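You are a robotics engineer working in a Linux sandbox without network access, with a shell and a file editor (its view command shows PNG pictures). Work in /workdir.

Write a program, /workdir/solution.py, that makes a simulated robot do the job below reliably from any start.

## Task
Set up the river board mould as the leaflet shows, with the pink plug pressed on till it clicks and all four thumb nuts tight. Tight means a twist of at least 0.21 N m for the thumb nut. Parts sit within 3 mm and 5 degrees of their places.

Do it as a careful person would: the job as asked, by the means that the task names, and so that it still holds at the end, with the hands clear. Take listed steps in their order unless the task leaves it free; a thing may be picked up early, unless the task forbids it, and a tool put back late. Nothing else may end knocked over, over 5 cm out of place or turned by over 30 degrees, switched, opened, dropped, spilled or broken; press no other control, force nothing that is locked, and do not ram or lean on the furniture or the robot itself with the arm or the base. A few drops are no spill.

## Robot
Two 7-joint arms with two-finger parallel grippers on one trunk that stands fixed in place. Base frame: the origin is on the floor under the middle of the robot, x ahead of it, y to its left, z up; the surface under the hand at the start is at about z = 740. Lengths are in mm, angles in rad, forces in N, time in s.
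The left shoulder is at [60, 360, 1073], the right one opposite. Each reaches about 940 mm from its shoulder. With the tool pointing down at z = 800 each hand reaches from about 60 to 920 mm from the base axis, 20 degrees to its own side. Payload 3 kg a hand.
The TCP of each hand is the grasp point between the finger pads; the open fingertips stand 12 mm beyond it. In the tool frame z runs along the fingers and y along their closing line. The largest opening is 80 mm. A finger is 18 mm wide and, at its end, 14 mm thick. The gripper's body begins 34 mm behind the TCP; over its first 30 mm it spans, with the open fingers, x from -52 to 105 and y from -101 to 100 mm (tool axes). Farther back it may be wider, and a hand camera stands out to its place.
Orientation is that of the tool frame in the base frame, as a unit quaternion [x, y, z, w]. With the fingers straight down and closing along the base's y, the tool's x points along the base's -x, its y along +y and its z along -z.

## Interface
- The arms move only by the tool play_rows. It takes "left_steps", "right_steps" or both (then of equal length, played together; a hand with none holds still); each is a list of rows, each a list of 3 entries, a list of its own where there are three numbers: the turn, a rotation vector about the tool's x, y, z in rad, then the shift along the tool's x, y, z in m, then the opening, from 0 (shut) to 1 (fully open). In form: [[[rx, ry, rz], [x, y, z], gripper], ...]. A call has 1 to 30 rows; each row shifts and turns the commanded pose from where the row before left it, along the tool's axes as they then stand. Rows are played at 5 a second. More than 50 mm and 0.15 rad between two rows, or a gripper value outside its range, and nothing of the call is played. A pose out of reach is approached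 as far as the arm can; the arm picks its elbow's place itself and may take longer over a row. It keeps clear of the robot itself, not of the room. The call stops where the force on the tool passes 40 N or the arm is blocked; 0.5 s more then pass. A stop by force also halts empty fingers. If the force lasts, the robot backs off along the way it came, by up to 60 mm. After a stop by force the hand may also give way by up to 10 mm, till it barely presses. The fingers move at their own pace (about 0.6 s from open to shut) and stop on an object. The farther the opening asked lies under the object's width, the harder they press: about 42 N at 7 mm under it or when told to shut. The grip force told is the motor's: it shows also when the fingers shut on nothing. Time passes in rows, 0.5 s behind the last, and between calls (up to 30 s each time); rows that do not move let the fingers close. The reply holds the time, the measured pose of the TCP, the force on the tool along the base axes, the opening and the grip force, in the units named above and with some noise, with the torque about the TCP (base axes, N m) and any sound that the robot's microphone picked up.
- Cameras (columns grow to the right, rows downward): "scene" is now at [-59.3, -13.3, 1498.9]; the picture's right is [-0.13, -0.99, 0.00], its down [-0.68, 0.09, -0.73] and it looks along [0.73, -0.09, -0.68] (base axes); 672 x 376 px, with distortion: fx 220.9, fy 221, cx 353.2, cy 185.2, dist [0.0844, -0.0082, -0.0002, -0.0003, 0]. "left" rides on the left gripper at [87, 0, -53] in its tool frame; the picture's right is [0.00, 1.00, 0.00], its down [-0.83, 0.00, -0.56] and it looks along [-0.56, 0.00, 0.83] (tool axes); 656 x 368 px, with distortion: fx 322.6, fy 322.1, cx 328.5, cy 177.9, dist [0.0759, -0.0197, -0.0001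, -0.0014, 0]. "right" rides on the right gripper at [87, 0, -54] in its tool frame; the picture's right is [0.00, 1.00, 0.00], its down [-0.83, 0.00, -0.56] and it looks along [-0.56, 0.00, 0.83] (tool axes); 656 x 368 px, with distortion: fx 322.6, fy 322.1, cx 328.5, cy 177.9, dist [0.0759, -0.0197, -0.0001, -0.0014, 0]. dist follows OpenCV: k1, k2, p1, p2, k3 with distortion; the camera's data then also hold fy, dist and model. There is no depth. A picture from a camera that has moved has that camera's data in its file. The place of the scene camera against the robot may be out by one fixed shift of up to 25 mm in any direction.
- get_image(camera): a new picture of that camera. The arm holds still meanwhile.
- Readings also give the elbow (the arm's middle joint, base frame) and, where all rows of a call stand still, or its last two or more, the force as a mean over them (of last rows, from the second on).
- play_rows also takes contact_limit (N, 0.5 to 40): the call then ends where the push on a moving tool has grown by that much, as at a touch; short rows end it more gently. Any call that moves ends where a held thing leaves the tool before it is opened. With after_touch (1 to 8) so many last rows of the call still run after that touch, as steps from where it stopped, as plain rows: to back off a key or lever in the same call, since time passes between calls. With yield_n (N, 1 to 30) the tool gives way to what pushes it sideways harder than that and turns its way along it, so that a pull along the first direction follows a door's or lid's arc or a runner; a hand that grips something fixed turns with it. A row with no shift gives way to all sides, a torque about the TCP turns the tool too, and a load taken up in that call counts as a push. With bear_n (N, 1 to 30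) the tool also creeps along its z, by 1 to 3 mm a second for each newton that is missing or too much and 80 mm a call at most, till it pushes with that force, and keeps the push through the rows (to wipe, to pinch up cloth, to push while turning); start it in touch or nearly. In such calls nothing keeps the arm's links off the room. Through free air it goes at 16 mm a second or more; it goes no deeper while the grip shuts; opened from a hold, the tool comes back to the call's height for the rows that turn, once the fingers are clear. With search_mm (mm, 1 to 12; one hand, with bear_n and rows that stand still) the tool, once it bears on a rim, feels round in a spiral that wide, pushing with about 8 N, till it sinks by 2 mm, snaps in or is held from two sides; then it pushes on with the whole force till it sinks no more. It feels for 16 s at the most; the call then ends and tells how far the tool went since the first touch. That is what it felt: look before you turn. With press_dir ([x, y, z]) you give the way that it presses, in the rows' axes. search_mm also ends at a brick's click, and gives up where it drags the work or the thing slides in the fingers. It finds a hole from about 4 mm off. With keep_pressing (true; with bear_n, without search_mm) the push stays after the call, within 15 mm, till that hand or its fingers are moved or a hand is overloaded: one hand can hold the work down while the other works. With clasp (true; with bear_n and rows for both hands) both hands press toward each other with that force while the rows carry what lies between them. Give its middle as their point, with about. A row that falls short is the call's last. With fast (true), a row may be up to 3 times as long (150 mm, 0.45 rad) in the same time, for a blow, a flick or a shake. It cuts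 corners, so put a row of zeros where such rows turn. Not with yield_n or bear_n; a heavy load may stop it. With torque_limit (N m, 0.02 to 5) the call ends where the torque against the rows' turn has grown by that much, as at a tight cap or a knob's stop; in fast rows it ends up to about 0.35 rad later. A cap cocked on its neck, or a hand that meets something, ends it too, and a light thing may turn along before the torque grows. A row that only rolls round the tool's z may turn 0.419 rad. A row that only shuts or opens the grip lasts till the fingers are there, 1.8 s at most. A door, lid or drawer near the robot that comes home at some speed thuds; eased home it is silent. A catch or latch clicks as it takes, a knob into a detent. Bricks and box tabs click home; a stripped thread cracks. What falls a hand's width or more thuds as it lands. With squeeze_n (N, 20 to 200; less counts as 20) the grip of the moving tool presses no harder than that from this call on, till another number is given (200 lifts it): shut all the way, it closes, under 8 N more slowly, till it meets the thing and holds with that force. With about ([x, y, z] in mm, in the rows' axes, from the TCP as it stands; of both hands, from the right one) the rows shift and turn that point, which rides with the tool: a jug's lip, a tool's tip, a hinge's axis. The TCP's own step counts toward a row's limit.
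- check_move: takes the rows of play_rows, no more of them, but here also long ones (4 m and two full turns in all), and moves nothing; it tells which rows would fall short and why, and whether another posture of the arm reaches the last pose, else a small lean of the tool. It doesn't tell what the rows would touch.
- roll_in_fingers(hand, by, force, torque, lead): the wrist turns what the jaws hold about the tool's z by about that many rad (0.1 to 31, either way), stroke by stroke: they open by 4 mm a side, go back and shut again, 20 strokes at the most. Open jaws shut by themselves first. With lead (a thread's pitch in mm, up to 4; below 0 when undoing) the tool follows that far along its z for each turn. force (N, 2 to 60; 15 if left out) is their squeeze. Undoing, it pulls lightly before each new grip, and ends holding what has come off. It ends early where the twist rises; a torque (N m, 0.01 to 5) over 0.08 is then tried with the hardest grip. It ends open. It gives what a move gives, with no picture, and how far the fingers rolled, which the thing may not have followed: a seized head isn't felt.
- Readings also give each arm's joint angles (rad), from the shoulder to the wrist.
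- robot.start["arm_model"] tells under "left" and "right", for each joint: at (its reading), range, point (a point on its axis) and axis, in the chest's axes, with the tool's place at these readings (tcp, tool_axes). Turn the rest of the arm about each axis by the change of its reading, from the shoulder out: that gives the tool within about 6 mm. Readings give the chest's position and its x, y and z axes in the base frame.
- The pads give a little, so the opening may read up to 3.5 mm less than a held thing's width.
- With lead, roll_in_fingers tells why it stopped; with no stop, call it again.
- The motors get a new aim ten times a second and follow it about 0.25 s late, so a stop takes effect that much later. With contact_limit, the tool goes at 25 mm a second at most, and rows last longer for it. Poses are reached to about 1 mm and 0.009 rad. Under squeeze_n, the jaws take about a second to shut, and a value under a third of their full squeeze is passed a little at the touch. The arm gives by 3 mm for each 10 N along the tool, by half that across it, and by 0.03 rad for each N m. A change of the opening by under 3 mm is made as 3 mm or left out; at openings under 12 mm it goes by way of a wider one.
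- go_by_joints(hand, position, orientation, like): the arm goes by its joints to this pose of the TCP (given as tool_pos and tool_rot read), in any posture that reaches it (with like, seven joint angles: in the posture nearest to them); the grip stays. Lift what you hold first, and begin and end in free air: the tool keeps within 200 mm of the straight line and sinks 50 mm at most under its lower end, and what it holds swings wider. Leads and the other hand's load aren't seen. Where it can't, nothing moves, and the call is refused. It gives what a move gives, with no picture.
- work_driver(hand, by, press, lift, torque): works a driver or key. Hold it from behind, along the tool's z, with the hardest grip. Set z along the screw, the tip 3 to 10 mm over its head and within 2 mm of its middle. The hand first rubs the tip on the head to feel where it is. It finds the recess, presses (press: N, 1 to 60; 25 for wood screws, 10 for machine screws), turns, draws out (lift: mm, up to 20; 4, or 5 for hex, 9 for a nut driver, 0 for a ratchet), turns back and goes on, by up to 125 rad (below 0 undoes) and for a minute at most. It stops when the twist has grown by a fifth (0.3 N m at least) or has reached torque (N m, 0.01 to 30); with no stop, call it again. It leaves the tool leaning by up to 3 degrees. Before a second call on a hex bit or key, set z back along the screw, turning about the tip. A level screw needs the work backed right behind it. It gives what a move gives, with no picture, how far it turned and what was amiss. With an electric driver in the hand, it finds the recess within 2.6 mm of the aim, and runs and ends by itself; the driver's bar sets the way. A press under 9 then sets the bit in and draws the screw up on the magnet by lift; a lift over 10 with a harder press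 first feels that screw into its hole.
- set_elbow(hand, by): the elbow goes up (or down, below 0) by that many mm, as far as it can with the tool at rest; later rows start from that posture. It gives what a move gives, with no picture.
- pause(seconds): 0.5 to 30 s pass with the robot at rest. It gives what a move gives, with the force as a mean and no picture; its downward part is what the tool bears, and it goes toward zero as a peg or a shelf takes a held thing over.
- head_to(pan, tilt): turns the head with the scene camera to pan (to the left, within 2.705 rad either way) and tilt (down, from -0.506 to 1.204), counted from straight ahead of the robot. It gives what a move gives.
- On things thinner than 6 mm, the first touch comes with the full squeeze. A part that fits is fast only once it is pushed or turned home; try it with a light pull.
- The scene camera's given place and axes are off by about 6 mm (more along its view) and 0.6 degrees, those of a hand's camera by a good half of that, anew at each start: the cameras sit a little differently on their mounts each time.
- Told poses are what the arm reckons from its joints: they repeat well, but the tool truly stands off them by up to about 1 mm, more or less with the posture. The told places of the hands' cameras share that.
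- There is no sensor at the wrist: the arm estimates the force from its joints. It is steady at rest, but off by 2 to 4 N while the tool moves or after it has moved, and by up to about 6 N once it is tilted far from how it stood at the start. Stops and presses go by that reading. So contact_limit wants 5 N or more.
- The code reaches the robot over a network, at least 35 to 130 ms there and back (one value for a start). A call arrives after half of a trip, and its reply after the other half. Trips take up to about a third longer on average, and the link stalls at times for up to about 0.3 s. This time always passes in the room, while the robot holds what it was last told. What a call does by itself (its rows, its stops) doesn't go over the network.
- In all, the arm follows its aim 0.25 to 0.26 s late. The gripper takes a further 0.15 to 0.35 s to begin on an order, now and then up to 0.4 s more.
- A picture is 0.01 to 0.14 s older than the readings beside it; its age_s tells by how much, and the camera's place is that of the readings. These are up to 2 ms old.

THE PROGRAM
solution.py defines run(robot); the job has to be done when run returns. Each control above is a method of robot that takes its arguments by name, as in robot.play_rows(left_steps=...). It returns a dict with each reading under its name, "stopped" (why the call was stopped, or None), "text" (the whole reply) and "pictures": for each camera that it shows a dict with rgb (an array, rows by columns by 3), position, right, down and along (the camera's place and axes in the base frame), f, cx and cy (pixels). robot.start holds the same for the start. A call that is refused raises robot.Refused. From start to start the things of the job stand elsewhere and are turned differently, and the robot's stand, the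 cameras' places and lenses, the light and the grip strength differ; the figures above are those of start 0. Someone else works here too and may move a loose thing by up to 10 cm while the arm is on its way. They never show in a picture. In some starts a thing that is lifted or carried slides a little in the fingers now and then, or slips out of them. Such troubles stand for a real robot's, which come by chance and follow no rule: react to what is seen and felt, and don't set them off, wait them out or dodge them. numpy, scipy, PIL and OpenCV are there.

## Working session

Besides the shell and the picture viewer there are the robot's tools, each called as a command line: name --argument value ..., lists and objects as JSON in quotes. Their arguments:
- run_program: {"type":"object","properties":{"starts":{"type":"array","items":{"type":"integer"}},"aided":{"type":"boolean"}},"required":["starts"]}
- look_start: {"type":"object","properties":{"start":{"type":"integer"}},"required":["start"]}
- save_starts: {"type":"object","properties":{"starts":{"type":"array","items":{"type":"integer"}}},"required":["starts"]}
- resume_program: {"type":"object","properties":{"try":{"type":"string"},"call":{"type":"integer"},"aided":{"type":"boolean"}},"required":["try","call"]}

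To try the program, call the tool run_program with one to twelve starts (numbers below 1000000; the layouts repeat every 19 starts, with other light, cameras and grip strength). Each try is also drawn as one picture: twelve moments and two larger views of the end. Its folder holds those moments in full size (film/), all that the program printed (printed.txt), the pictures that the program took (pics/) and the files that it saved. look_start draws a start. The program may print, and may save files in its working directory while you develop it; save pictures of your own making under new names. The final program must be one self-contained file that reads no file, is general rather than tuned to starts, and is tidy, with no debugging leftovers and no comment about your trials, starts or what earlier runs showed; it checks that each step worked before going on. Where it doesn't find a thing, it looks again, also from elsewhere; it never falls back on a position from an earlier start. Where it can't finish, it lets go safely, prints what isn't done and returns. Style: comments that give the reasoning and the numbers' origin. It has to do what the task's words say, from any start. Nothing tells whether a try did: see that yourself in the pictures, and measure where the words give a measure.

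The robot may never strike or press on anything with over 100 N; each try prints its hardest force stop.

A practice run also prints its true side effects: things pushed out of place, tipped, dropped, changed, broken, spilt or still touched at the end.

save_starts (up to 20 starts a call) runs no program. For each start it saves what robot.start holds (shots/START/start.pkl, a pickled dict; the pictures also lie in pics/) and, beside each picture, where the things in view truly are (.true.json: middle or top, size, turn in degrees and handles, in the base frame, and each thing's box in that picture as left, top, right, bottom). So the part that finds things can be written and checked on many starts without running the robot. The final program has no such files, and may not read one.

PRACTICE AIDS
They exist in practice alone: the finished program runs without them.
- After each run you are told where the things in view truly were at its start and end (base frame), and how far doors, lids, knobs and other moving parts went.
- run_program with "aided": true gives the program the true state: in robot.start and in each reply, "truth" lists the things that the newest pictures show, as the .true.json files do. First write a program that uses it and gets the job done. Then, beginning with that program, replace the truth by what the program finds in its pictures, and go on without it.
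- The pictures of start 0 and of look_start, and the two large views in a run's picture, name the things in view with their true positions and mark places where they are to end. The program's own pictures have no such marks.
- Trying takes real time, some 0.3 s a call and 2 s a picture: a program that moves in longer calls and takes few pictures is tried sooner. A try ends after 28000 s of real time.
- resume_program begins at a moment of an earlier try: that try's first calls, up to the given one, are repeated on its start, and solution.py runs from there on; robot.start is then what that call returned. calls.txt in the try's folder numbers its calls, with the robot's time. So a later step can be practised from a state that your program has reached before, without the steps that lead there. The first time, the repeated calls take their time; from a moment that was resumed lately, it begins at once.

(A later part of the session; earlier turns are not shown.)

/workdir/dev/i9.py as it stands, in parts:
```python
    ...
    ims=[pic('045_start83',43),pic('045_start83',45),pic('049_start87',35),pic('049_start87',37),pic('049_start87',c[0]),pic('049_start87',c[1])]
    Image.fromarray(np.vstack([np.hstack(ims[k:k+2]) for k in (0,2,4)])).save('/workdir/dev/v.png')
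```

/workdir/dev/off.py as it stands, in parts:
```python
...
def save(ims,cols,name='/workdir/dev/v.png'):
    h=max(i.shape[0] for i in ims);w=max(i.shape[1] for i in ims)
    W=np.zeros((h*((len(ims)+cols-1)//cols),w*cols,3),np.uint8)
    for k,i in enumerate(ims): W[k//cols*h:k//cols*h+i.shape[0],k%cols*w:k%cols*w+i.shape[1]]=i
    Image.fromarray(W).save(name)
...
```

run_program --starts '[115,116,117,118,119,120,121,122,123,124,125,126]'

```text
start 115: the program ran to its end; ended at 1588 s after 530 calls; force stops 0; side effects: none; picture: runs/063_start115/film.png
truly, at the start (base frame, mm): mould base middle [710.0, -176.0, 792.0], turned -94.0 degrees; long wall middle [768.0, 6.0, 770.0], turned 176.0 degrees; end wall middle [847.0, 130.0, 770.0], turned -94.0 degrees; walnut slab middle [747.0, 70.0, 762.0], turned -4.0 degrees; press block middle [697.0, 140.0, 760.0], turned -94.0 degrees; clamp bar middle [825.0, 187.0, 765.0], turned -94.0 degrees; long wall middle [743.0, -365.0, 770.0], turned -4.0 degrees; end wall middle [804.0, -498.0, 770.0], turned -94.0 degrees; maple slab middle [713.0, -426.0, 762.0], turned 176.0 degrees; press block middle [654.0, -488.0, 760.0], turned -94.0 degrees; clamp bar middle [775.0, -552.0, 765.0], turned -94.0 degrees; thick washer middle [794.0, 247.0, 761.0], turned -94.0 degrees; thick washer middle [859.0, 243.0, 761.0], turned -94.0 degrees; thick washer middle [736.0, -607.0, 761.0], turned -94.0 degrees; thick washer middle [801.0, -611.0, 761.0], turned -94.0 degrees; thumb nut middle [698.0, 197.0, 760.0], turned -4.0 degrees
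truly, at the end (base frame, mm): mould base middle [709.0, -176.0, 792.0], turned -94.0 degrees; long wall middle [642.0, -172.0, 790.0], turned -94.0 degrees; end wall middle [717.0, -61.0, 790.0], turned -93.0 degrees; walnut slab middle [674.0, -175.0, 782.0], turned -94.0 degrees; press block middle [705.0, -231.0, 800.0], turned -93.0 degrees; clamp bar middle [712.0, -122.0, 813.0], turned -94.0 degrees; long wall middle [776.0, -180.0, 790.0], turned 86.0 degrees; end wall middle [702.0, -292.0, 790.0], turned -93.0 degrees; maple slab middle [741.0, -179.0, 782.0], turned 86.0 degrees; press block middle [712.0, -121.0, 800.0], turned -93.0 degrees; clamp bar middle [705.0, -231.0, 813.0], turned -94.0 degrees; thick washer middle [646.0, -118.0, 819.0], turned -124.0 degrees; thick washer middle [639.0, -227.0, 819.0], turned -162.0 degrees; thick washer middle [779.0, -126.0, 819.0], turned -54.0 degrees; thick washer middle [773.0, -236.0, 819.0], turned -54.0 degrees; thumb nut middle [646.0, -117.0, 829.0], turned -46.0 degrees
The mould is set up.

start 116: the program ran to its end; ended at 1562 s after 515 calls; force stops 0; side effects: none; picture: runs/063_start116/film.png
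truly, at the start (base frame, mm): mould base middle [703.0, -154.0, 792.0], turned -91.0 degrees; long wall middle [750.0, 31.0, 770.0], turned 179.0 degrees; end wall middle [821.0, 160.0, 770.0], turned -91.0 degrees; walnut slab middle [725.0, 94.0, 762.0], turned -1.0 degrees; press block middle [671.0, 161.0, 760.0], turned -91.0 degrees; clamp bar middle [797.0, 215.0, 765.0], turned -91.0 degrees; long wall middle [746.0, -340.0, 770.0], turned -1.0 degrees; end wall middle [815.0, -470.0, 770.0], turned -91.0 degrees; maple slab middle [721.0, -404.0, 762.0], turned 179.0 degrees; press block middle [665.0, -469.0, 760.0], turned -91.0 degrees; clamp bar middle [790.0, -525.0, 765.0], turned -91.0 degrees; thick washer middle [762.0, 273.0, 761.0], turned -91.0 degrees; thick washer middle [827.0, 273.0, 761.0], turned -91.0 degrees; thick washer middle [754.0, -583.0, 761.0], turned -91.0 degrees; thick washer middle [819.0, -583.0, 761.0], turned -91.0 degrees; thumb nut middle [669.0, 218.0, 760.0], turned -1.0 degrees
truly, at the end (base frame, mm): mould base middle [702.0, -154.0, 792.0], turned -91.0 degrees; long wall middle [634.0, -153.0, 790.0], turned -91.0 degrees; end wall middle [704.0, -39.0, 790.0], turned -91.0 degrees; walnut slab middle [667.0, -154.0, 782.0], turned -91.0 degrees; press block middle [700.0, -209.0, 800.0], turned -90.0 degrees; clamp bar middle [702.0, -99.0, 813.0], turned -90.0 degrees; long wall middle [769.0, -155.0, 790.0], turned 89.0 degrees; end wall middle [701.0, -270.0, 790.0], turned -91.0 degrees; maple slab middle [736.0, -155.0, 782.0], turned 89.0 degrees; press block middle [703.0, -99.0, 800.0], turned -91.0 degrees; clamp bar middle [700.0, -209.0, 813.0], turned -90.0 degrees; thick washer middle [635.0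, -99.0, 819.0], turned -120.0 degrees; thick washer middle [634.0, -208.0, 819.0], turned -135.0 degrees; thick washer middle [770.0, -100.0, 819.0], turned -39.0 degrees; thick washer middle [768.0, -211.0, 819.0], turned -51.0 degrees; thumb nut middle [635.0, -99.0, 829.0], turned -62.0 degrees
The mould is set up.

start 117: the program ran to its end; ended at 1869 s after 652 calls; force stops 0; side effects: none; picture: runs/063_start117/film.png
truly, at the start (base frame, mm): mould base middle [708.0, -159.0, 792.0], turned -93.0 degrees; long wall middle [764.0, 25.0, 770.0], turned 177.0 degrees; end wall middle [841.0, 149.0, 770.0], turned -93.0 degrees; walnut slab middle [743.0, 89.0, 762.0], turned -3.0 degrees; press block middle [691.0, 158.0, 760.0], turned -93.0 degrees; clamp bar middle [819.0, 206.0, 765.0], turned -93.0 degrees; long wall middle [743.0, -347.0, 770.0], turned -3.0 degrees; end wall middle [805.0, -480.0, 770.0], turned -93.0 degrees; maple slab middle [714.0, -409.0, 762.0], turned 177.0 degrees; press block middle [655.0, -471.0, 760.0], turned -93.0 degrees; clamp bar middle [777.0, -533.0, 765.0], turned -93.0 degrees; thick washer middle [788.0, 266.0, 761.0], turned -93.0 degrees; thick washer middle [853.0, 262.0, 761.0], turned -93.0 degrees; thick washer middle [739.0, -589.0, 761.0], turned -93.0 degrees; thick washer middle [803.0, -593.0, 761.0], turned -93.0 degrees; thumb nut middle [692.0, 215.0, 760.0], turned -3.0 degrees
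truly, at the end (base frame, mm): mould base middle [707.0, -158.0, 792.0], turned -93.0 degrees; long wall middle [640.0, -155.0, 790.0], turned -93.0 degrees; end wall middle [714.0, -42.0, 790.0], turned -93.0 degrees; walnut slab middle [672.0, -157.0, 782.0], turned -93.0 degrees; press block middle [710.0, -103.0, 800.0], turned -93.0 degrees; clamp bar middle [710.0, -103.0, 813.0], turned -94.0 degrees; long wall middle [774.0, -161.0, 790.0], turned 87.0 degrees; end wall middle [701.0, -274.0, 790.0], turned -93.0 degrees; maple slab middle [741.0, -160.0, 782.0], turned 87.0 degrees; press block middle [704.0, -213.0, 800.0], turned -94.0 degrees; clamp bar middle [704.0, -213.0, 813.0], turned -93.0 degrees; thick washer middle [643.0, -100.0, 819.0], turned -123.0 degrees; thick washer middle [637.0, -210.0, 819.0], turned -138.0 degrees; thick washer middle [777.0, -107.0, 819.0], turned -44.0 degrees; thick washer middle [771.0, -217.0, 819.0], turned -57.0 degrees; thumb nut middle [777.0, -107.0, 829.0], turned -172.0 degrees
Trying again: the press block lies off its place.
Trying again: the press block lies off its place.
Trying again: the part slipped out of the right hand.
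Trying again: the part slipped out of the left hand.
Trying again: the part slipped out of the right hand.
The mould is set up.

start 118: the program ran to its end; ended at 1583 s after 508 calls; force stops 0; side effects: none; picture: runs/063_start118/film.png
truly, at the start (base frame, mm): mould base middle [730.0, -166.0, 792.0], turned -88.0 degrees; long wall middle [769.0, 21.0, 770.0], turned -178.0 degrees; end wall middle [834.0, 152.0, 770.0], turned -88.0 degrees; walnut slab middle [741.0, 83.0, 762.0], turned 2.0 degrees; press block middle [684.0, 147.0, 760.0], turned -88.0 degrees; clamp bar middle [807.0, 207.0, 765.0], turned -88.0 degrees; long wall middle [782.0, -351.0, 770.0], turned 2.0 degrees; end wall middle [857.0, -477.0, 770.0], turned -88.0 degrees; maple slab middle [759.0, -415.0, 762.0], turned -178.0 degrees; press block middle [707.0, -483.0, 760.0], turned -88.0 degrees; clamp bar middle [834.0, -533.0, 765.0], turned -88.0 degrees; thick washer middle [770.0, 263.0, 761.0], turned -88.0 degrees; thick washer middle [835.0, 266.0, 761.0], turned -88.0 degrees; thick washer middle [801.0, -592.0, 761.0], turned -88.0 degrees; thick washer middle [866.0, -590.0, 761.0], turned -88.0 degrees; thumb nut middle [679.0, 204.0, 760.0], turned 2.0 degrees
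truly, at the end (base frame, mm): mould base middle [729.0, -167.0, 792.0], turned -88.0 degrees; long wall middle [662.0, -170.0, 790.0], turned -88.0 degrees; end wall middle [725.0, -51.0, 790.0], turned -88.0 degrees; walnut slab middle [694.0, -168.0, 782.0], turned -88.0 degrees; press block middle [730.0, -221.0, 800.0], turned -88.0 degrees; clamp bar middle [726.0, -112.0, 813.0], turned -88.0 degrees; long wall middle [796.0, -165.0, 790.0], turned 92.0 degrees; end wall middle [733.0, -283.0, 790.0], turned -88.0 degrees; maple slab middle [763.0, -166.0, 782.0], turned 92.0 degrees; press block middle [726.0, -111.0, 800.0], turned -88.0 degrees; clamp bar middle [731.0, -222.0, 813.0], turned -88.0 degrees; thick washer middle [659.0, -115.0, 819.0], turned -111.0 degrees; thick washer middle [664.0, -225.0, 819.0], turned -108.0 degrees; thick washer middle [798.0, -220.0, 819.0], turned -48.0 degrees; thick washer middle [793.0, -110.0, 819.0], turned -48.0 degrees; thumb nut middle [660.0, -115.0, 829.0], turned -51.0 degrees
Trying again: the long wall is not where it was.
The mould is set up.

start 119: the program ran to its end; ended at 1618 s after 527 calls; force stops 0; side effects: none; picture: runs/063_start119/film.png
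truly, at the start (base frame, mm): mould base middle [714.0, -136.0, 792.0], turned -92.0 degrees; long wall middle [767.0, 48.0, 770.0], turned 178.0 degrees; end wall middle [842.0, 174.0, 770.0], turned -92.0 degrees; walnut slab middle [744.0, 112.0, 762.0], turned -2.0 degrees; press block middle [692.0, 180.0, 760.0], turned -92.0 degrees; clamp bar middle [819.0, 230.0, 765.0], turned -92.0 degrees; long wall middle [752.0, -324.0, 770.0], turned -2.0 degrees; end wall middle [816.0, -455.0, 770.0], turned -92.0 degrees; maple slab middle [724.0, -386.0, 762.0], turned 178.0 degrees; press block middle [666.0, -449.0, 760.0], turned -92.0 degrees; clamp bar middle [789.0, -509.0, 765.0], turned -92.0 degrees; thick washer middle [786.0, 290.0, 761.0], turned -92.0 degrees; thick washer middle [851.0, 287.0, 761.0], turned -92.0 degrees; thick washer middle [752.0, -566.0, 761.0], turned -92.0 degrees; thick washer middle [817.0, -568.0, 761.0], turned -92.0 degrees; thumb nut middle [691.0, 237.0, 760.0], turned -2.0 degrees
truly, at the end (base frame, mm): mould base middle [711.0, -136.0, 792.0], turned -92.0 degrees; long wall middle [644.0, -134.0, 790.0], turned -92.0 degrees; end wall middle [716.0, -21.0, 790.0], turned -92.0 degrees; walnut slab middle [677.0, -135.0, 782.0], turned -92.0 degrees; press block middle [709.0, -191.0, 800.0], turned -92.0 degrees; clamp bar middle [713.0, -81.0, 813.0], turned -92.0 degrees; long wall middle [779.0, -139.0, 790.0], turned 88.0 degrees; end wall middle [708.0, -252.0, 790.0], turned -92.0 degrees; maple slab middle [745.0, -137.0, 782.0], turned 88.0 degrees; press block middle [714.0, -80.0, 800.0], turned -91.0 degrees; clamp bar middle [709.0, -190.0, 813.0], turned -92.0 degrees; thick washer middle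 [647.0, -80.0, 819.0], turned -122.0 degrees; thick washer middle [643.0, -190.0, 819.0], turned -136.0 degrees; thick washer middle [776.0, -193.0, 819.0], turned -60.0 degrees; thick washer middle [780.0, -84.0, 819.0], turned -45.0 degrees; thumb nut middle [780.0, -83.0, 829.0], turned -150.0 degrees
Trying again: the press block is not where it was.
The mould is set up.

start 120: the program ran to its end; ended at 1629 s after 515 calls; force stops 0; side effects: none; picture: runs/063_start120/film.png
truly, at the start (base frame, mm): mould base middle [732.0, -133.0, 792.0], turned -92.0 degrees; long wall middle [782.0, 51.0, 770.0], turned 178.0 degrees; end wall middle [856.0, 178.0, 770.0], turned -92.0 degrees; walnut slab middle [759.0, 115.0, 762.0], turned -2.0 degrees; press block middle [706.0, 183.0, 760.0], turned -92.0 degrees; clamp bar middle [833.0, 234.0, 765.0], turned -92.0 degrees; long wall middle [771.0, -320.0, 770.0], turned -2.0 degrees; end wall middle [837.0, -451.0, 770.0], turned -92.0 degrees; maple slab middle [744.0, -383.0, 762.0], turned 178.0 degrees; press block middle [687.0, -447.0, 760.0], turned -92.0 degrees; clamp bar middle [811.0, -506.0, 765.0], turned -92.0 degrees; thick washer middle [800.0, 293.0, 761.0], turned -92.0 degrees; thick washer middle [865.0, 291.0, 761.0], turned -92.0 degrees; thick washer middle [774.0, -563.0, 761.0], turned -92.0 degrees; thick washer middle [839.0, -565.0, 761.0], turned -92.0 degrees; thumb nut middle [705.0, 240.0, 760.0], turned -2.0 degrees
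truly, at the end (base frame, mm): mould base middle [730.0, -133.0, 792.0], turned -91.0 degrees; long wall middle [662.0, -131.0, 790.0], turned -91.0 degrees; end wall middle [733.0, -17.0, 790.0], turned -92.0 degrees; walnut slab middle [693.0, -132.0, 782.0], turned -91.0 degrees; press block middle [731.0, -78.0, 800.0], turned -91.0 degrees; clamp bar middle [731.0, -77.0, 813.0], turned -91.0 degrees; long wall middle [797.0, -135.0, 790.0], turned 89.0 degrees; end wall middle [727.0, -249.0, 790.0], turned -92.0 degrees; maple slab middle [763.0, -134.0, 782.0], turned 88.0 degrees; press block middle [727.0, -188.0, 800.0], turned -92.0 degrees; clamp bar middle [728.0, -188.0, 813.0], turned -91.0 degrees; thick washer middle [664.0, -77.0, 819.0], turned -121.0 degrees; thick washer middle [661.0, -186.0, 819.0], turned -136.0 degrees; thick washer middle [795.0, -190.0, 819.0], turned -54.0 degrees; thick washer middle [798.0, -79.0, 819.0], turned -42.0 degrees; thumb nut middle [798.0, -80.0, 829.0], turned -138.0 degrees
Trying again: the long wall is not where it was.
The mould is set up.

start 121: the program ran to its end; ended at 1611 s after 523 calls; force stops 0; side effects: none; picture: runs/063_start121/film.png
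truly, at the start (base frame, mm): mould base middle [722.0, -154.0, 792.0], turned -90.0 degrees; long wall middle [766.0, 32.0, 770.0], turned -180.0 degrees; end wall middle [836.0, 162.0, 770.0], turned -90.0 degrees; walnut slab middle [741.0, 95.0, 762.0], turned 0.0 degrees; press block middle [686.0, 161.0, 760.0], turned -90.0 degrees; clamp bar middle [810.0, 216.0, 765.0], turned -90.0 degrees; long wall middle [768.0, -340.0, 770.0], turned 0.0 degrees; end wall middle [838.0, -468.0, 770.0], turned -90.0 degrees; maple slab middle [743.0, -403.0, 762.0], turned -180.0 degrees; press block middle [688.0, -469.0, 760.0], turned -90.0 degrees; clamp bar middle [813.0, -524.0, 765.0], turned -90.0 degrees; thick washer middle [775.0, 274.0, 761.0], turned -90.0 degrees; thick washer middle [840.0, 275.0, 761.0], turned -90.0 degrees; thick washer middle [778.0, -582.0, 761.0], turned -90.0 degrees; thick washer middle [843.0, -581.0, 761.0], turned -90.0 degrees; thumb nut middle [682.0, 218.0, 760.0], turned 0.0 degrees
truly, at the end (base frame, mm): mould base middle [722.0, -154.0, 792.0], turned -90.0 degrees; long wall middle [654.0, -154.0, 790.0], turned -90.0 degrees; end wall middle [721.0, -38.0, 790.0], turned -90.0 degrees; walnut slab middle [687.0, -154.0, 782.0], turned -90.0 degrees; press block middle [721.0, -209.0, 800.0], turned -90.0 degrees; clamp bar middle [721.0, -99.0, 813.0], turned -90.0 degrees; long wall middle [789.0, -154.0, 790.0], turned 90.0 degrees; end wall middle [722.0, -270.0, 790.0], turned -90.0 degrees; maple slab middle [755.0, -154.0, 782.0], turned 90.0 degrees; press block middle [721.0, -99.0, 800.0], turned -90.0 degrees; clamp bar middle [722.0, -209.0, 813.0], turned -90.0 degrees; thick washer middle [655.0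, -99.0, 819.0], turned -135.0 degrees; thick washer middle [655.0, -210.0, 819.0], turned -135.0 degrees; thick washer middle [789.0, -209.0, 819.0], turned -50.0 degrees; thick washer middle [788.0, -99.0, 819.0], turned -52.0 degrees; thumb nut middle [654.0, -99.0, 829.0], turned -64.0 degrees
Trying again: the part slipped out of the right hand.
The mould is set up.

start 122: the program ran to its end; ended at 1569 s after 506 calls; force stops 0; side effects: none; picture: runs/063_start122/film.png
truly, at the start (base frame, mm): mould base middle [728.0, -125.0, 792.0], turned -89.0 degrees; long wall middle [771.0, 62.0, 770.0], turned -179.0 degrees; end wall middle [840.0, 192.0, 770.0], turned -89.0 degrees; walnut slab middle [745.0, 124.0, 762.0], turned 1.0 degrees; press block middle [690.0, 190.0, 760.0], turned -89.0 degrees; clamp bar middle [814.0, 247.0, 765.0], turned -89.0 degrees; long wall middle [776.0, -310.0, 770.0], turned 1.0 degrees; end wall middle [847.0, -438.0, 770.0], turned -89.0 degrees; maple slab middle [752.0, -374.0, 762.0], turned -179.0 degrees; press block middle [697.0, -440.0, 760.0], turned -89.0 degrees; clamp bar middle [823.0, -493.0, 765.0], turned -89.0 degrees; thick washer middle [778.0, 304.0, 761.0], turned -89.0 degrees; thick washer middle [843.0, 305.0, 761.0], turned -89.0 degrees; thick washer middle [789.0, -552.0, 761.0], turned -89.0 degrees; thick washer middle [854.0, -551.0, 761.0], turned -89.0 degrees; thumb nut middle [686.0, 247.0, 760.0], turned 1.0 degrees
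truly, at the end (base frame, mm): mould base middle [725.0, -125.0, 792.0], turned -89.0 degrees; long wall middle [658.0, -125.0, 790.0], turned -89.0 degrees; end wall middle [724.0, -8.0, 790.0], turned -89.0 degrees; walnut slab middle [691.0, -126.0, 782.0], turned -89.0 degrees; press block middle [724.0, -70.0, 800.0], turned -89.0 degrees; clamp bar middle [724.0, -70.0, 813.0], turned -89.0 degrees; long wall middle [793.0, -123.0, 790.0], turned 91.0 degrees; end wall middle [728.0, -241.0, 790.0], turned -89.0 degrees; maple slab middle [760.0, -124.0, 782.0], turned 91.0 degrees; press block middle [727.0, -180.0, 800.0], turned -89.0 degrees; clamp bar middle [726.0, -179.0, 813.0], turned -89.0 degrees; thick washer middle [658.0, -71.0, 819.0], turned -119.0 degrees; thick washer middle [659.0, -181.0, 819.0], turned -134.0 degrees; thick washer middle [793.0, -178.0, 819.0], turned -38.0 degrees; thick washer middle [791.0, -69.0, 819.0], turned -54.0 degrees; thumb nut middle [658.0, -71.0, 829.0], turned -60.0 degrees
The mould is set up.

start 123: the program ran to its end; ended at 1579 s after 506 calls; force stops 0; side effects: none; picture: runs/063_start123/film.png
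truly, at the start (base frame, mm): mould base middle [719.0, -124.0, 792.0], turned -90.0 degrees; long wall middle [765.0, 62.0, 770.0], turned 180.0 degrees; end wall middle [836.0, 190.0, 770.0], turned -90.0 degrees; walnut slab middle [741.0, 125.0, 762.0], turned 0.0 degrees; press block middle [686.0, 191.0, 760.0], turned -90.0 degrees; clamp bar middle [812.0, 245.0, 765.0], turned -90.0 degrees; long wall middle [763.0, -310.0, 770.0], turned 0.0 degrees; end wall middle [832.0, -440.0, 770.0], turned -90.0 degrees; maple slab middle [737.0, -373.0, 762.0], turned 180.0 degrees; press block middle [682.0, -439.0, 760.0], turned -90.0 degrees; clamp bar middle [806.0, -495.0, 765.0], turned -90.0 degrees; thick washer middle [777.0, 304.0, 761.0], turned -90.0 degrees; thick washer middle [842.0, 303.0, 761.0], turned -90.0 degrees; thick washer middle [771.0, -552.0, 761.0], turned -90.0 degrees; thick washer middle [836.0, -553.0, 761.0], turned -90.0 degrees; thumb nut middle [684.0, 248.0, 760.0], turned 0.0 degrees
truly, at the end (base frame, mm): mould base middle [717.0, -124.0, 792.0], turned -91.0 degrees; long wall middle [650.0, -122.0, 790.0], turned -91.0 degrees; end wall middle [720.0, -8.0, 790.0], turned -92.0 degrees; walnut slab middle [682.0, -124.0, 782.0], turned -91.0 degrees; press block middle [718.0, -70.0, 800.0], turned -91.0 degrees; clamp bar middle [718.0, -70.0, 813.0], turned -91.0 degrees; long wall middle [784.0, -126.0, 790.0], turned 89.0 degrees; end wall middle [716.0, -240.0, 790.0], turned -92.0 degrees; maple slab middle [750.0, -124.0, 782.0], turned 89.0 degrees; press block middle [715.0, -180.0, 800.0], turned -91.0 degrees; clamp bar middle [715.0, -179.0, 813.0], turned -91.0 degrees; thick washer middle [652.0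, -68.0, 819.0], turned -119.0 degrees; thick washer middle [648.0, -177.0, 819.0], turned -134.0 degrees; thick washer middle [782.0, -181.0, 819.0], turned -66.0 degrees; thick washer middle [785.0, -71.0, 819.0], turned -43.0 degrees; thumb nut middle [785.0, -71.0, 829.0], turned -153.0 degrees
Trying again: the walnut slab is not where it was.
The mould is set up.

start 124: the program ran to its end; ended at 1545 s after 507 calls; force stops 0; side effects: none; picture: runs/063_start124/film.png
truly, at the start (base frame, mm): mould base middle [692.0, -154.0, 792.0], turned -92.0 degrees; long wall middle [743.0, 30.0, 770.0], turned 178.0 degrees; end wall middle [818.0, 157.0, 770.0], turned -92.0 degrees; walnut slab middle [720.0, 93.0, 762.0], turned -2.0 degrees; press block middle [668.0, 162.0, 760.0], turned -92.0 degrees; clamp bar middle [794.0, 212.0, 765.0], turned -92.0 degrees; long wall middle [731.0, -342.0, 770.0], turned -2.0 degrees; end wall middle [797.0, -473.0, 770.0], turned -92.0 degrees; maple slab middle [704.0, -404.0, 762.0], turned 178.0 degrees; press block middle [647.0, -468.0, 760.0], turned -92.0 degrees; clamp bar middle [770.0, -527.0, 765.0], turned -92.0 degrees; thick washer middle [761.0, 272.0, 761.0], turned -92.0 degrees; thick washer middle [826.0, 269.0, 761.0], turned -92.0 degrees; thick washer middle [733.0, -584.0, 761.0], turned -92.0 degrees; thick washer middle [798.0, -586.0, 761.0], turned -92.0 degrees; thumb nut middle [666.0, 219.0, 760.0], turned -2.0 degrees
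truly, at the end (base frame, mm): mould base middle [690.0, -155.0, 792.0], turned -92.0 degrees; long wall middle [623.0, -152.0, 790.0], turned -92.0 degrees; end wall middle [695.0, -39.0, 790.0], turned -92.0 degrees; walnut slab middle [655.0, -154.0, 782.0], turned -92.0 degrees; press block middle [692.0, -100.0, 800.0], turned -92.0 degrees; clamp bar middle [692.0, -100.0, 813.0], turned -92.0 degrees; long wall middle [758.0, -156.0, 790.0], turned 88.0 degrees; end wall middle [687.0, -270.0, 790.0], turned -92.0 degrees; maple slab middle [724.0, -157.0, 782.0], turned 88.0 degrees; press block middle [687.0, -209.0, 800.0], turned -92.0 degrees; clamp bar middle [687.0, -209.0, 813.0], turned -92.0 degrees; thick washer middle [625.0, -97.0, 819.0], turned -122.0 degrees; thick washer middle [621.0, -207.0, 819.0], turned -138.0 degrees; thick washer middle [759.0, -102.0, 819.0], turned -59.0 degrees; thick washer middle [755.0, -212.0, 819.0], turned -61.0 degrees; thumb nut middle [625.0, -97.0, 829.0], turned -50.0 degrees
The mould is set up.

start 125: the program ran to its end; ended at 1554 s after 490 calls; force stops 0; side effects: none; picture: runs/063_start125/film.png
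truly, at the start (base frame, mm): mould base middle [716.0, -136.0, 792.0], turned -94.0 degrees; long wall middle [773.0, 46.0, 770.0], turned 176.0 degrees; end wall middle [851.0, 170.0, 770.0], turned -94.0 degrees; walnut slab middle [752.0, 110.0, 762.0], turned -4.0 degrees; press block middle [702.0, 180.0, 760.0], turned -94.0 degrees; clamp bar middle [830.0, 227.0, 765.0], turned -94.0 degrees; long wall middle [749.0, -325.0, 770.0], turned -4.0 degrees; end wall middle [810.0, -458.0, 770.0], turned -94.0 degrees; maple slab middle [720.0, -387.0, 762.0], turned 176.0 degrees; press block middle [660.0, -449.0, 760.0], turned -94.0 degrees; clamp bar middle [782.0, -512.0, 765.0], turned -94.0 degrees; thick washer middle [799.0, 287.0, 761.0], turned -94.0 degrees; thick washer middle [864.0, 283.0, 761.0], turned -94.0 degrees; thick washer middle [743.0, -567.0, 761.0], turned -94.0 degrees; thick washer middle [808.0, -571.0, 761.0], turned -94.0 degrees; thumb nut middle [703.0, 237.0, 760.0], turned -4.0 degrees
truly, at the end (base frame, mm): mould base middle [714.0, -137.0, 792.0], turned -94.0 degrees; long wall middle [647.0, -132.0, 790.0], turned -94.0 degrees; end wall middle [722.0, -21.0, 790.0], turned -95.0 degrees; walnut slab middle [679.0, -135.0, 782.0], turned -94.0 degrees; press block middle [717.0, -82.0, 800.0], turned -94.0 degrees; clamp bar middle [718.0, -83.0, 813.0], turned -94.0 degrees; long wall middle [782.0, -142.0, 790.0], turned 86.0 degrees; end wall middle [707.0, -253.0, 790.0], turned -95.0 degrees; maple slab middle [747.0, -139.0, 782.0], turned 86.0 degrees; press block middle [710.0, -191.0, 800.0], turned -93.0 degrees; clamp bar middle [710.0, -192.0, 813.0], turned -94.0 degrees; thick washer middle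 [651.0, -78.0, 819.0], turned -124.0 degrees; thick washer middle [644.0, -186.0, 819.0], turned -139.0 degrees; thick washer middle [777.0, -196.0, 819.0], turned -56.0 degrees; thick washer middle [785.0, -87.0, 819.0], turned -44.0 degrees; thumb nut middle [785.0, -87.0, 829.0], turned -171.0 degrees
The mould is set up.

start 126: the program ran to its end; ended at 1597 s after 531 calls; force stops 0; side effects: none; picture: runs/063_start126/film.png
truly, at the start (base frame, mm): mould base middle [706.0, -121.0, 792.0], turned -87.0 degrees; long wall middle [740.0, 68.0, 770.0], turned -177.0 degrees; end wall middle [803.0, 200.0, 770.0], turned -87.0 degrees; walnut slab middle [712.0, 129.0, 762.0], turned 3.0 degrees; press block middle [653.0, 192.0, 760.0], turned -87.0 degrees; clamp bar middle [774.0, 254.0, 765.0], turned -87.0 degrees; long wall middle [762.0, -304.0, 770.0], turned 3.0 degrees; end wall middle [839.0, -429.0, 770.0], turned -87.0 degrees; maple slab middle [741.0, -368.0, 762.0], turned -177.0 degrees; press block middle [690.0, -437.0, 760.0], turned -87.0 degrees; clamp bar middle [818.0, -485.0, 765.0], turned -87.0 degrees; thick washer middle [736.0, 310.0, 761.0], turned -87.0 degrees; thick washer middle [801.0, 314.0, 761.0], turned -87.0 degrees; thick washer middle [786.0, -545.0, 761.0], turned -87.0 degrees; thick washer middle [851.0, -541.0, 761.0], turned -87.0 degrees; thumb nut middle [647.0, 248.0, 760.0], turned 3.0 degrees
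truly, at the end (base frame, mm): mould base middle [701.0, -119.0, 792.0], turned -88.0 degrees; long wall middle [634.0, -122.0, 790.0], turned -88.0 degrees; end wall middle [697.0, -3.0, 790.0], turned -88.0 degrees; walnut slab middle [666.0, -121.0, 782.0], turned -88.0 degrees; press block middle [698.0, -65.0, 800.0], turned -88.0 degrees; clamp bar middle [699.0, -64.0, 813.0], turned -88.0 degrees; long wall middle [769.0, -116.0, 790.0], turned 92.0 degrees; end wall middle [707.0, -235.0, 790.0], turned -88.0 degrees; maple slab middle [735.0, -117.0, 782.0], turned 92.0 degrees; press block middle [702.0, -174.0, 800.0], turned -88.0 degrees; clamp bar middle [703.0, -174.0, 813.0], turned -88.0 degrees; thick washer middle [632.0, -66.0, 819.0], turned -133.0 degrees; thick washer middle [636.0, -176.0, 819.0], turned -133.0 degrees; thick washer middle [766.0, -61.0, 819.0], turned -57.0 degrees; thick washer middle [770.0, -172.0, 819.0], turned -58.0 degrees; thumb nut middle [636.0, -177.0, 829.0], turned -63.0 degrees
Trying again: the part slipped out of the right hand.
Trying again: the part slipped out of the left hand.
The mould is set up.
```

```bash
cd /workdir; python3 - <<'E'
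import glob,cv2,numpy as np
from PIL import Image
ims=[]
for s in range(115,127):
    fs=sorted(glob.glob(f'runs/063_start{s}/pics/*t.png')); im=np.array(Image.open(fs[-1]).convert('RGB'))[:,110:550].copy()
    cv2.putText(im,str(s),(5,25),0,0.8,(255,255,0),2); ims.append(im)
Image.fromarray(np.vstack([np.hstack(ims[k:k+4]) for k in (0,4,8)])).save('dev/v.png')
f=np.array(Image.open('runs/063_start126/film.png').convert('RGB')); print(f.shape)
Image.fromarray(cv2.resize(f[760:980,940:1280],None,fx=4,fy=4,interpolation=cv2.INTER_CUBIC)).save('dev/v2.png')
E
```

```text
(1000, 1280, 3)
```

View /workdir/dev/v.png

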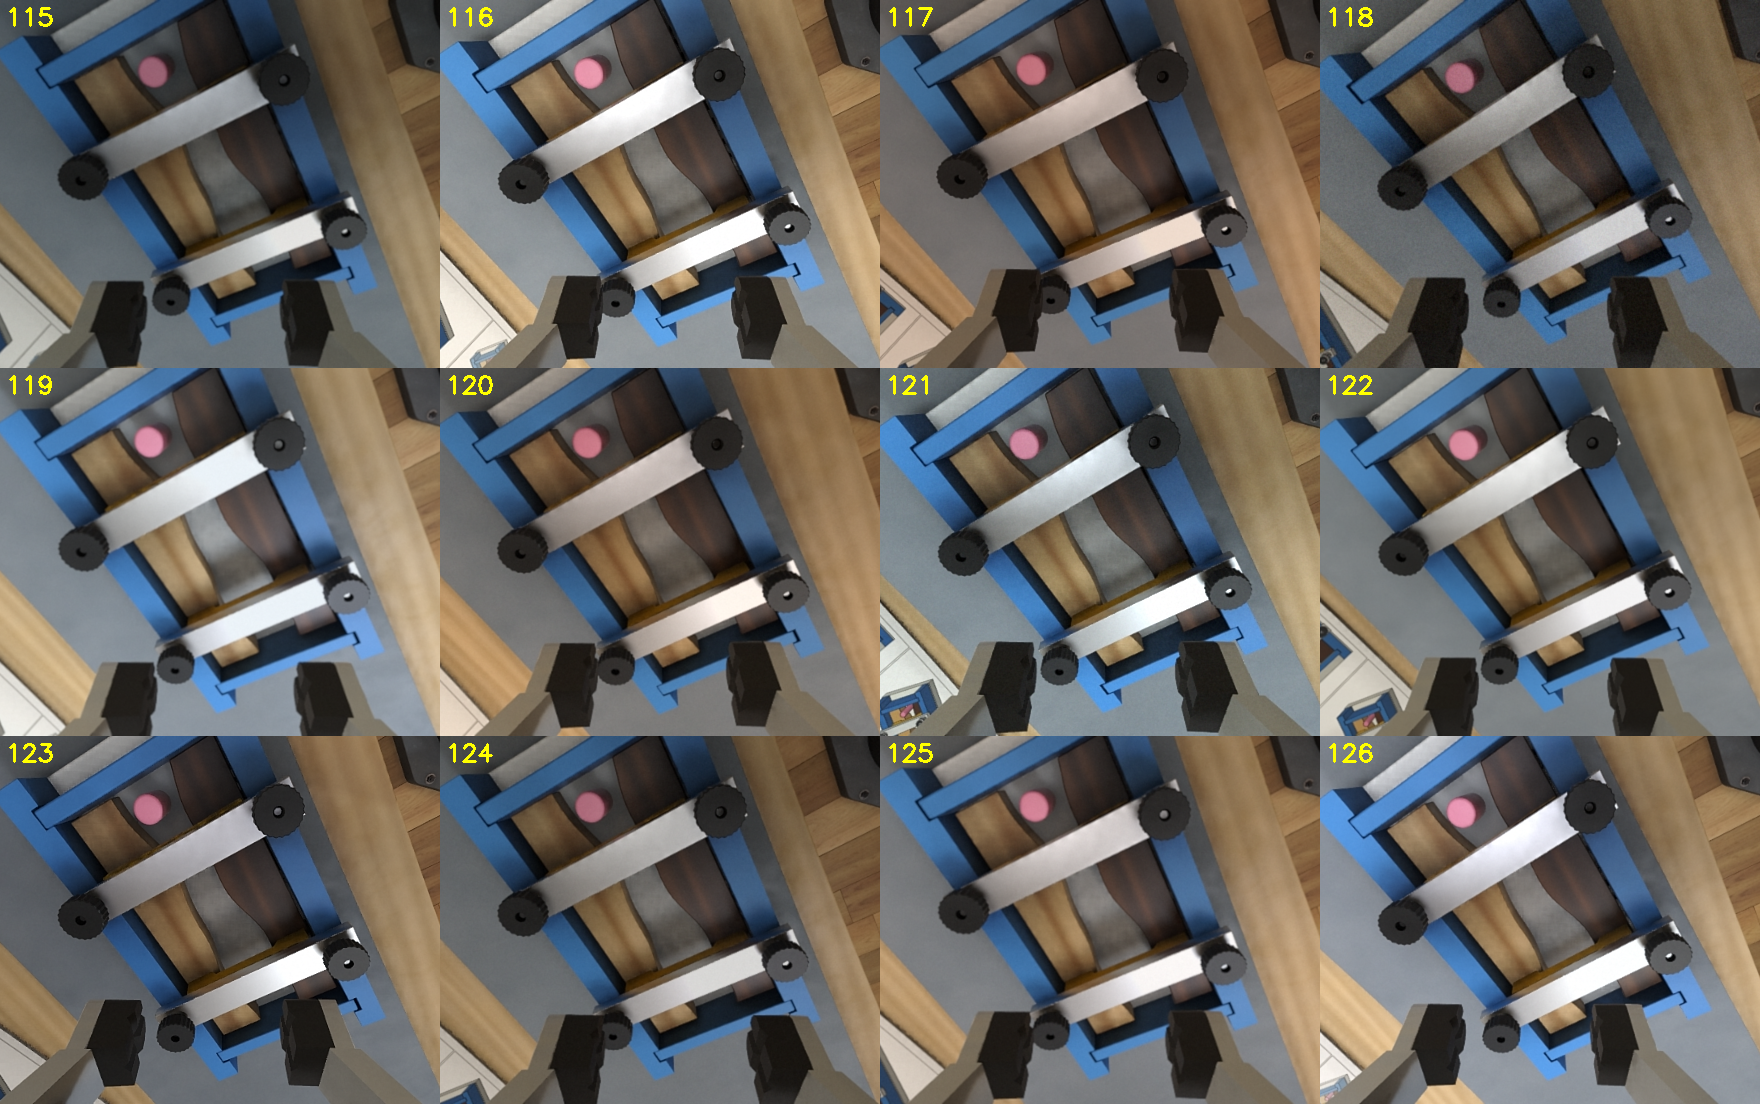

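View /workdir/dev/v2.png

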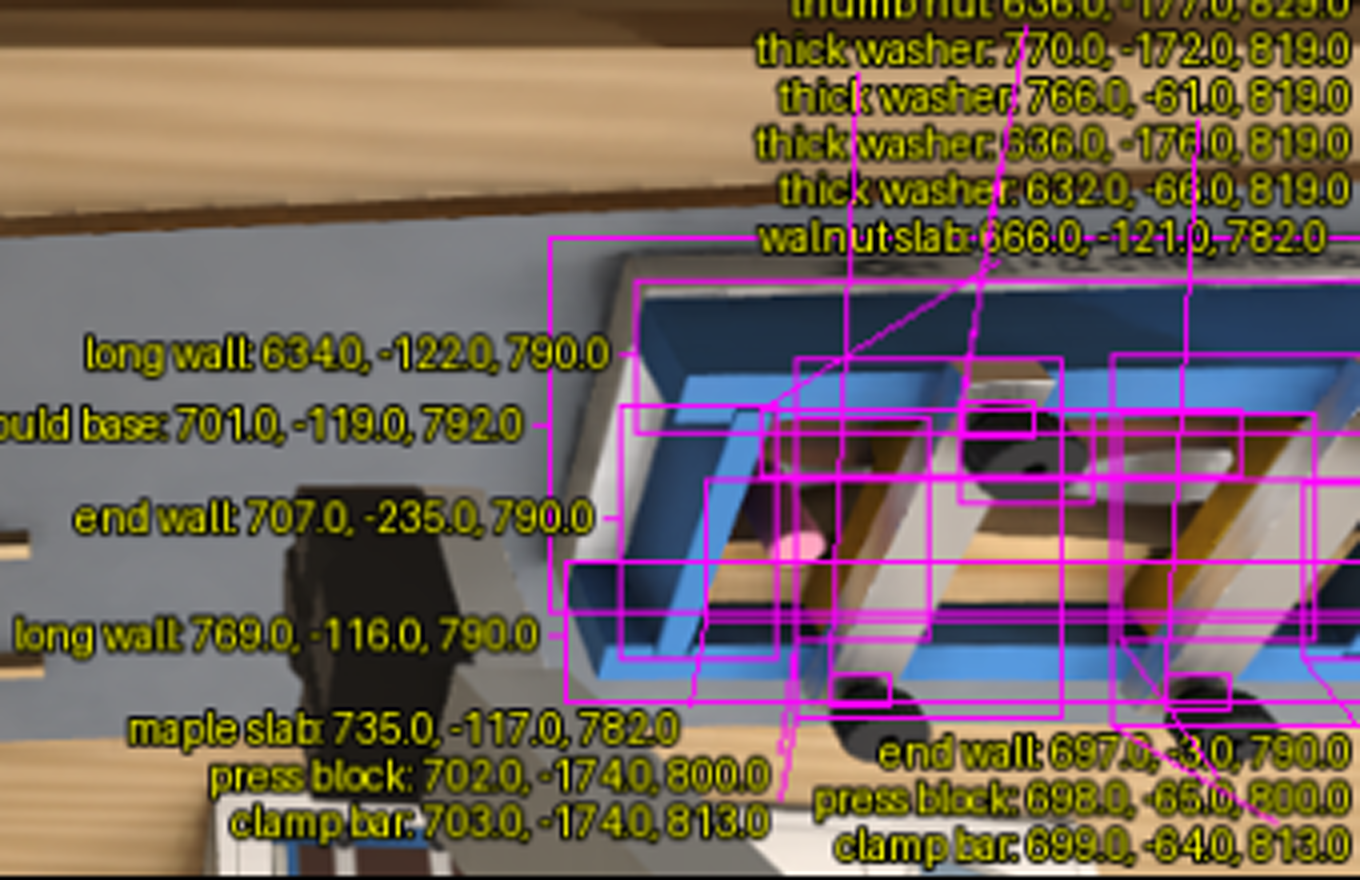

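```bash
cd /workdir; cat > dev/k3.py <<'E'
import numpy as np
D={115:[(709,-176,-94),(674,-175,-94),(741,-179,86),(712,-121,-93),(705,-231,-93),(712,-122,-94),(705,-231,-94),(717,-61,-93),(702,-292,-93),(642,-172,-94),(776,-180,86)],
116:[(702,-154,-91),(667,-154,-91),(736,-155,89),(703,-99,-91),(700,-209,-90),(702,-99,-90),(700,-209,-90),(704,-39,-91),(701,-270,-91),(634,-153,-91),(769,-155,89)],
117:[(707,-158,-93),(672,-157,-93),(741,-160,87),(710,-103,-93),(704,-213,-94),(710,-103,-94),(704,-213,-93),(714,-42,-93),(701,-274,-93),(640,-155,-93),(774,-161,87)],
118:[(729,-167,-88),(694,-168,-88),(763,-166,92),(726,-111,-88),(730,-221,-88),(726,-112,-88),(731,-222,-88),(725,-51,-88),(733,-283,-88),(662,-170,-88),(796,-165,92)],
119:[(711,-136,-92),(677,-135,-92),(745,-137,88),(714,-80,-91),(709,-191,-92),(713,-81,-92),(709,-190,-92),(716,-21,-92),(708,-252,-92),(644,-134,-92),(779,-139,88)],
120:[(730,-133,-91),(693,-132,-91),(763,-134,88),(731,-78,-91),(727,-188,-92),(731,-77,-91),(728,-188,-91),(733,-17,-92),(727,-249,-92),(662,-131,-91),(797,-135,89)],
121:[(722,-154,-90),(687,-154,-90),(755,-154,90),(721,-99,-90),(721,-209,-90),(721,-99,-90),(722,-209,-90),(721,-38,-90),(722,-270,-90),(654,-154,-90),(789,-154,90)],
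122:[(725,-125,-89),(691,-126,-89),(760,-124,91),(724,-70,-89),(727,-180,-89),(724,-70,-89),(726,-179,-89),(724,-8,-89),(728,-241,-89),(658,-125,-89),(793,-123,91)],
123:[(717,-124,-91),(682,-124,-91),(750,-124,89),(718,-70,-91),(715,-180,-91),(718,-70,-91),(715,-179,-91),(720,-8,-92),(716,-240,-92),(650,-122,-91),(784,-126,89)],
124:[(690,-155,-92),(655,-154,-92),(724,-157,88),(692,-100,-92),(687,-209,-92),(692,-100,-92),(687,-209,-92),(695,-39,-92),(687,-270,-92),(623,-152,-92),(758,-156,88)],
125:[(714,-137,-94),(679,-135,-94),(747,-139,86),(717,-82,-94),(710,-191,-93),(718,-83,-94),(710,-192,-94),(722,-21,-95),(707,-253,-95),(647,-132,-94),(782,-142,86)],
126:[(701,-119,-88),(666,-121,-88),(735,-117,92),(698,-65,-88),(702,-174,-88),(699,-64,-88),(703,-174,-88),(697,-3,-88),(707,-235,-88),(634,-122,-88),(769,-116,92)]}
N=[(-35.6,0),(34.8,0),(0,55),(0,-55),(0,55),(0,-55),(0,116),(0,-116),(-67,0),(67,0)]
for s,L in D.items():
    b=np.array(L[0][:2]); y=[(l[2]+180)%180-90 for l in L]; yaw=np.radians(np.mean(y)); c,sn=np.cos(yaw),np.sin(yaw)
    R=np.array([[c,sn],[-sn,c]])
    print(s,' '.join('%4.1f'%np.linalg.norm(R@(np.array(l[:2])-b)-n) for l,n in zip(L[1:],N)),'max turn',max(abs(v-y[0]) for v in y))
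E
python3 dev/k3.py; for s in 110 114; do grep -n "^# ==== thumb\|roll\|^# tight\|^# lowered" runs/061_start$s/log.txt | awk '/==== thumb/{p=1} p' | sed 's/{.*} t/ t/' | cut -c1-110; done
```

```text
115  1.4  2.8  0.5  0.5  1.0  0.5  1.0  0.4  0.3  0.3 max turn 1
116  0.7  1.0  0.3  1.3  0.7  1.3  1.1  0.5  1.0  0.1 max turn 1
117  1.1  0.7  0.1  0.1  0.1  0.1  0.6  0.5  0.7  0.7 max turn 1
118  0.6  0.8  1.5  1.3  1.1  0.1  0.1  0.1  0.7  0.3 max turn 0
119  1.6  0.8  1.6  0.2  0.2  1.0  1.5  0.9  0.2  1.3 max turn 1
120  1.4  1.8  0.3  1.7  1.1  0.7  0.2  0.2  1.1  0.4 max turn 1
121  0.6  1.8  1.0  1.0  1.0  0.0  1.0  0.0  1.0  0.0 max turn 0
122  1.6  0.4  0.0  1.0  0.0  1.0  1.4  1.0  1.2  1.3 max turn 0
123  0.9  1.9  1.0  1.3  1.0  0.9  0.6  1.4  0.6  0.6 max turn 1
124  0.6  1.1  0.1  1.4  0.1  1.4  1.0  1.4  0.7  1.7 max turn 0
125  0.7  1.8  0.9  0.9  0.9  0.2  0.4  1.3  0.3  1.2 max turn 1
126  1.0  1.1  1.4  0.9  0.1  0.1  0.1  2.0  0.7  1.2 max turn 0
790:# ==== thumb nut [ -37. -373.] -> [-67. -55.] right [ 0.  0. 16.] [14.93  0.    0.  ] 1354.09
818:# lowered True rise 12.0 [ 0.54  0.19  5.89 -0.17 -0.01  0.02]
822:KEYS ['stopped', 'text', 't', 'left_tool_pos', 'left_tool_rot', 'left_force', 'left_mean force', 'left_ft_
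823:492 roll  t 1048.3 [ 673.  -203.6  838.8] F [-0.2 -0.2  0.2] J [ 0.6  0.6 -0.3]  gap 41.8 0.1  fingers rol
824:493 roll  t 1109.5 [ 672.9 -202.3  836.2] F [-1.4  0.9  1.4] J [ 0.6  0.6 -0.3]  gap 42.0 0.1  fingers rol
825:494 roll  t 1152.8 [ 672.4 -202.8  835.1] F [-2.9 -1.9  1.2] J [-0.1  0.6  0.4]  gap 41.8 0.1 the twist at
826:# tight True [ 740.95 -147.37  750.98   -0.      0.      0.26]
829:# ==== thumb nut [ -17. -431.] -> [ 67. -55.] right [ 0.  0. 16.] [15.26  0.    0.  ] 1539.49
861:# lowered True rise 12.0 [ 0.66 -0.24  5.94  0.07  0.21 -0.15]
864:517 roll  t 1251.8 [ 805.7 -204.1  840.5] F [-0.3 -0.7  1.1] J [ 0.4  1.  -0.2]  gap 41.8 0.0  fingers rol
865:518 roll  t 1314.6 [ 804.6 -203.7  838.1] F [ 2.  -0.1  3.1] J [ 0.4  1.  -0.3]  gap 41.8 0.0  fingers rol
866:519 roll  t 1349.8 [ 805.3 -203.7  837.7] F [-0.7 -0.9  1. ] J [0.1 1.  0.2]  gap 41.8 0.1 the twist at th
867:# tight True [ 739.27 -147.91  750.98   -0.      0.     -0.03]
870:# ==== thumb nut [-38. 373.] -> [-67.  55.] left [ 0.  0. 16.] [-30.03  -0.     0.  ] 1714.1
904:# lowered True rise 12.0 [ 0.05  0.04  6.73 -0.02  0.06  0.06]
911:548 roll  t 1457.8 [671.4 -92.3 839.1] F [-0.3 -0.4  0.7] J [0.3 1.1 0.6]  gap 41.8 0.1  fingers rolled: 1
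912:549 roll  t 1519.9 [671.1 -92.7 837.1] F [ 1.6 -0.2  0.9] J [0.2 1.1 0.6]  gap 41.8 0.0  fingers rolled: 1
913:550 roll  t 1544.8 [671.2 -93.  836.7] F [ 1.2 -1.4  2. ] J [0.3 1.  0.5]  gap 41.8 0.1 the twist at the w
914:# tight True [ 738.31 -148.39  750.98   -0.      0.     -0.33]
936:# ==== thumb nut [-20. 180.] -> [67. 55.] right [ 0.  0. 16.] [14.67  0.   -0.  ] 1914.01
971:# lowered True rise 12.0 [ 0.64  1.    6.04 -0.2  -0.28  0.04]
978:592 roll  t 1681.2 [803.6 -92.4 840.3] F [-0.6 -0.1  0.4] J [ 0.5  1.1 -0.2]  gap 41.8 0.0  fingers rolled
979:593 roll  t 1742.6 [802.9 -92.5 837.8] F [-1.5  0.2  1. ] J [ 0.5  1.1 -0.2]  gap 41.8 0.0  fingers rolled
980:594 roll  t 1777.7 [803.3 -92.7 836.7] F [-0.7  0.5  1.1] J [0.3 1.1 0.1]  gap 41.8 0.0 the twist at the w
981:# tight True [ 738.02 -148.79  750.98   -0.      0.     -0.22]
690:# ==== thumb nut [ -14. -431.] -> [ 67. -55.] right [ 0.  0. 16.] [17.07  0.   -0.  ] 1211.29
720:# lowered True rise 12.0 [ 0.75 -0.19  6.18 -0.22 -0.01 -0.1 ]
727:KEYS ['stopped', 'text', 't', 'left_tool_pos', 'left_tool_rot', 'left_force', 'left_mean force', 'left_ft_
728:423 roll  t 882.5 [ 775.8 -164.9  840.5] F [ 0.4  0.5 -0.4] J [ 0.4  0.9 -0.2]  gap 41.8 0.1  fingers roll
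729:424 roll  t 946.6 [ 774.9 -165.2  838.6] F [ 0.7  0.8 -0.1] J [ 0.4  0.9 -0.3]  gap 41.8 0.2  fingers roll
730:425 roll  t 982.7 [ 774.9 -166.2  837. ] F [-0.6 -0.3 -1. ] J [0.1 0.9 0.2]  gap 41.8 0.0 the twist at the
731:# tight True [ 706.44 -112.05  751.82    0.     -0.      2.13]
734:# ==== thumb nut [-15. 431.] -> [-67.  55.] left [ 0.  0. 16.] [-42.87   0.    -0.  ] 1400.14
767:# lowered True rise 12.0 [ 0.26 -0.57  6.37  0.18  0.05  0.18]
774:453 roll  t 1090.7 [636.6 -60.4 840.6] F [-1.   0.1  2.1] J [0.1 1.  0.7]  gap 42.5 0.0  fingers rolled: 1
775:454 roll  t 1153.9 [635.2 -59.7 839.3] F [ 0.4 -0.5  1.9] J [0.1 1.  0.7]  gap 42.2 0.1  fingers rolled: 1
776:455 roll  t 1180.4 [635.1 -59.9 839.2] F [0.  0.6 1.9] J [0.1 0.9 0.7]  gap 42.2 0.0 the twist at the wris
777:# tight True [ 705.86 -112.    751.82    0.     -0.      2.  ]
780:# ==== thumb nut [ -36. -372.] -> [67. 55.] right [ 0.  0. 16.] [17.  0. -0.] 1565.75
813:# lowered True rise 12.0 [ 0.22  0.17  6.2  -0.1   0.09  0.04]
818:481 roll  t 1289.3 [769.3 -54.5 841.3] F [ 0.4 -0.8  1.3] J [ 0.5  1.  -0.2]  gap 41.8 0.1  fingers rolled
819:482 roll  t 1353.4 [768.2 -54.6 839.1] F [0.2 0.  0.4] J [ 0.5  1.  -0.2]  gap 41.8 0.0  fingers rolled: 1
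820:483 roll  t 1390.4 [768.7 -54.6 839.1] F [ 1.  -0.7  0.4] J [0.3 1.  0.2]  gap 41.8 0.0 the twist at the w
821:# tight True [ 704.87 -112.43  751.82    0.     -0.      2.56]
824:# ==== thumb nut [-34. 372.] -> [-67. -55.] left [ 0.  0. 16.] [-42.44   0.    -0.  ] 1744.51
854:# lowered True rise 12.0 [ 0.23 -0.09  6.36  0.02 -0.14  0.05]
857:504 roll  t 1492.2 [ 639.2 -168.7  841.4] F [-1.  -0.2  0.6] J [0.4 1.2 0.6]  gap 41.8 0.1  fingers rolled
858:505 roll  t 1555.0 [ 638.7 -169.4  839.8] F [-0.2 -1.3 -1. ] J [0.4 1.2 0.6]  gap 41.8 0.1  fingers rolled
859:506 roll  t 1615.8 [ 637.5 -168.9  840.3] F [-0.8 -0.7  1.2] J [0.6 1.1 0.2]  gap 41.5 0.1 the twist at th
860:# tight True [ 704.12 -111.58  751.82    0.     -0.      2.75]
```

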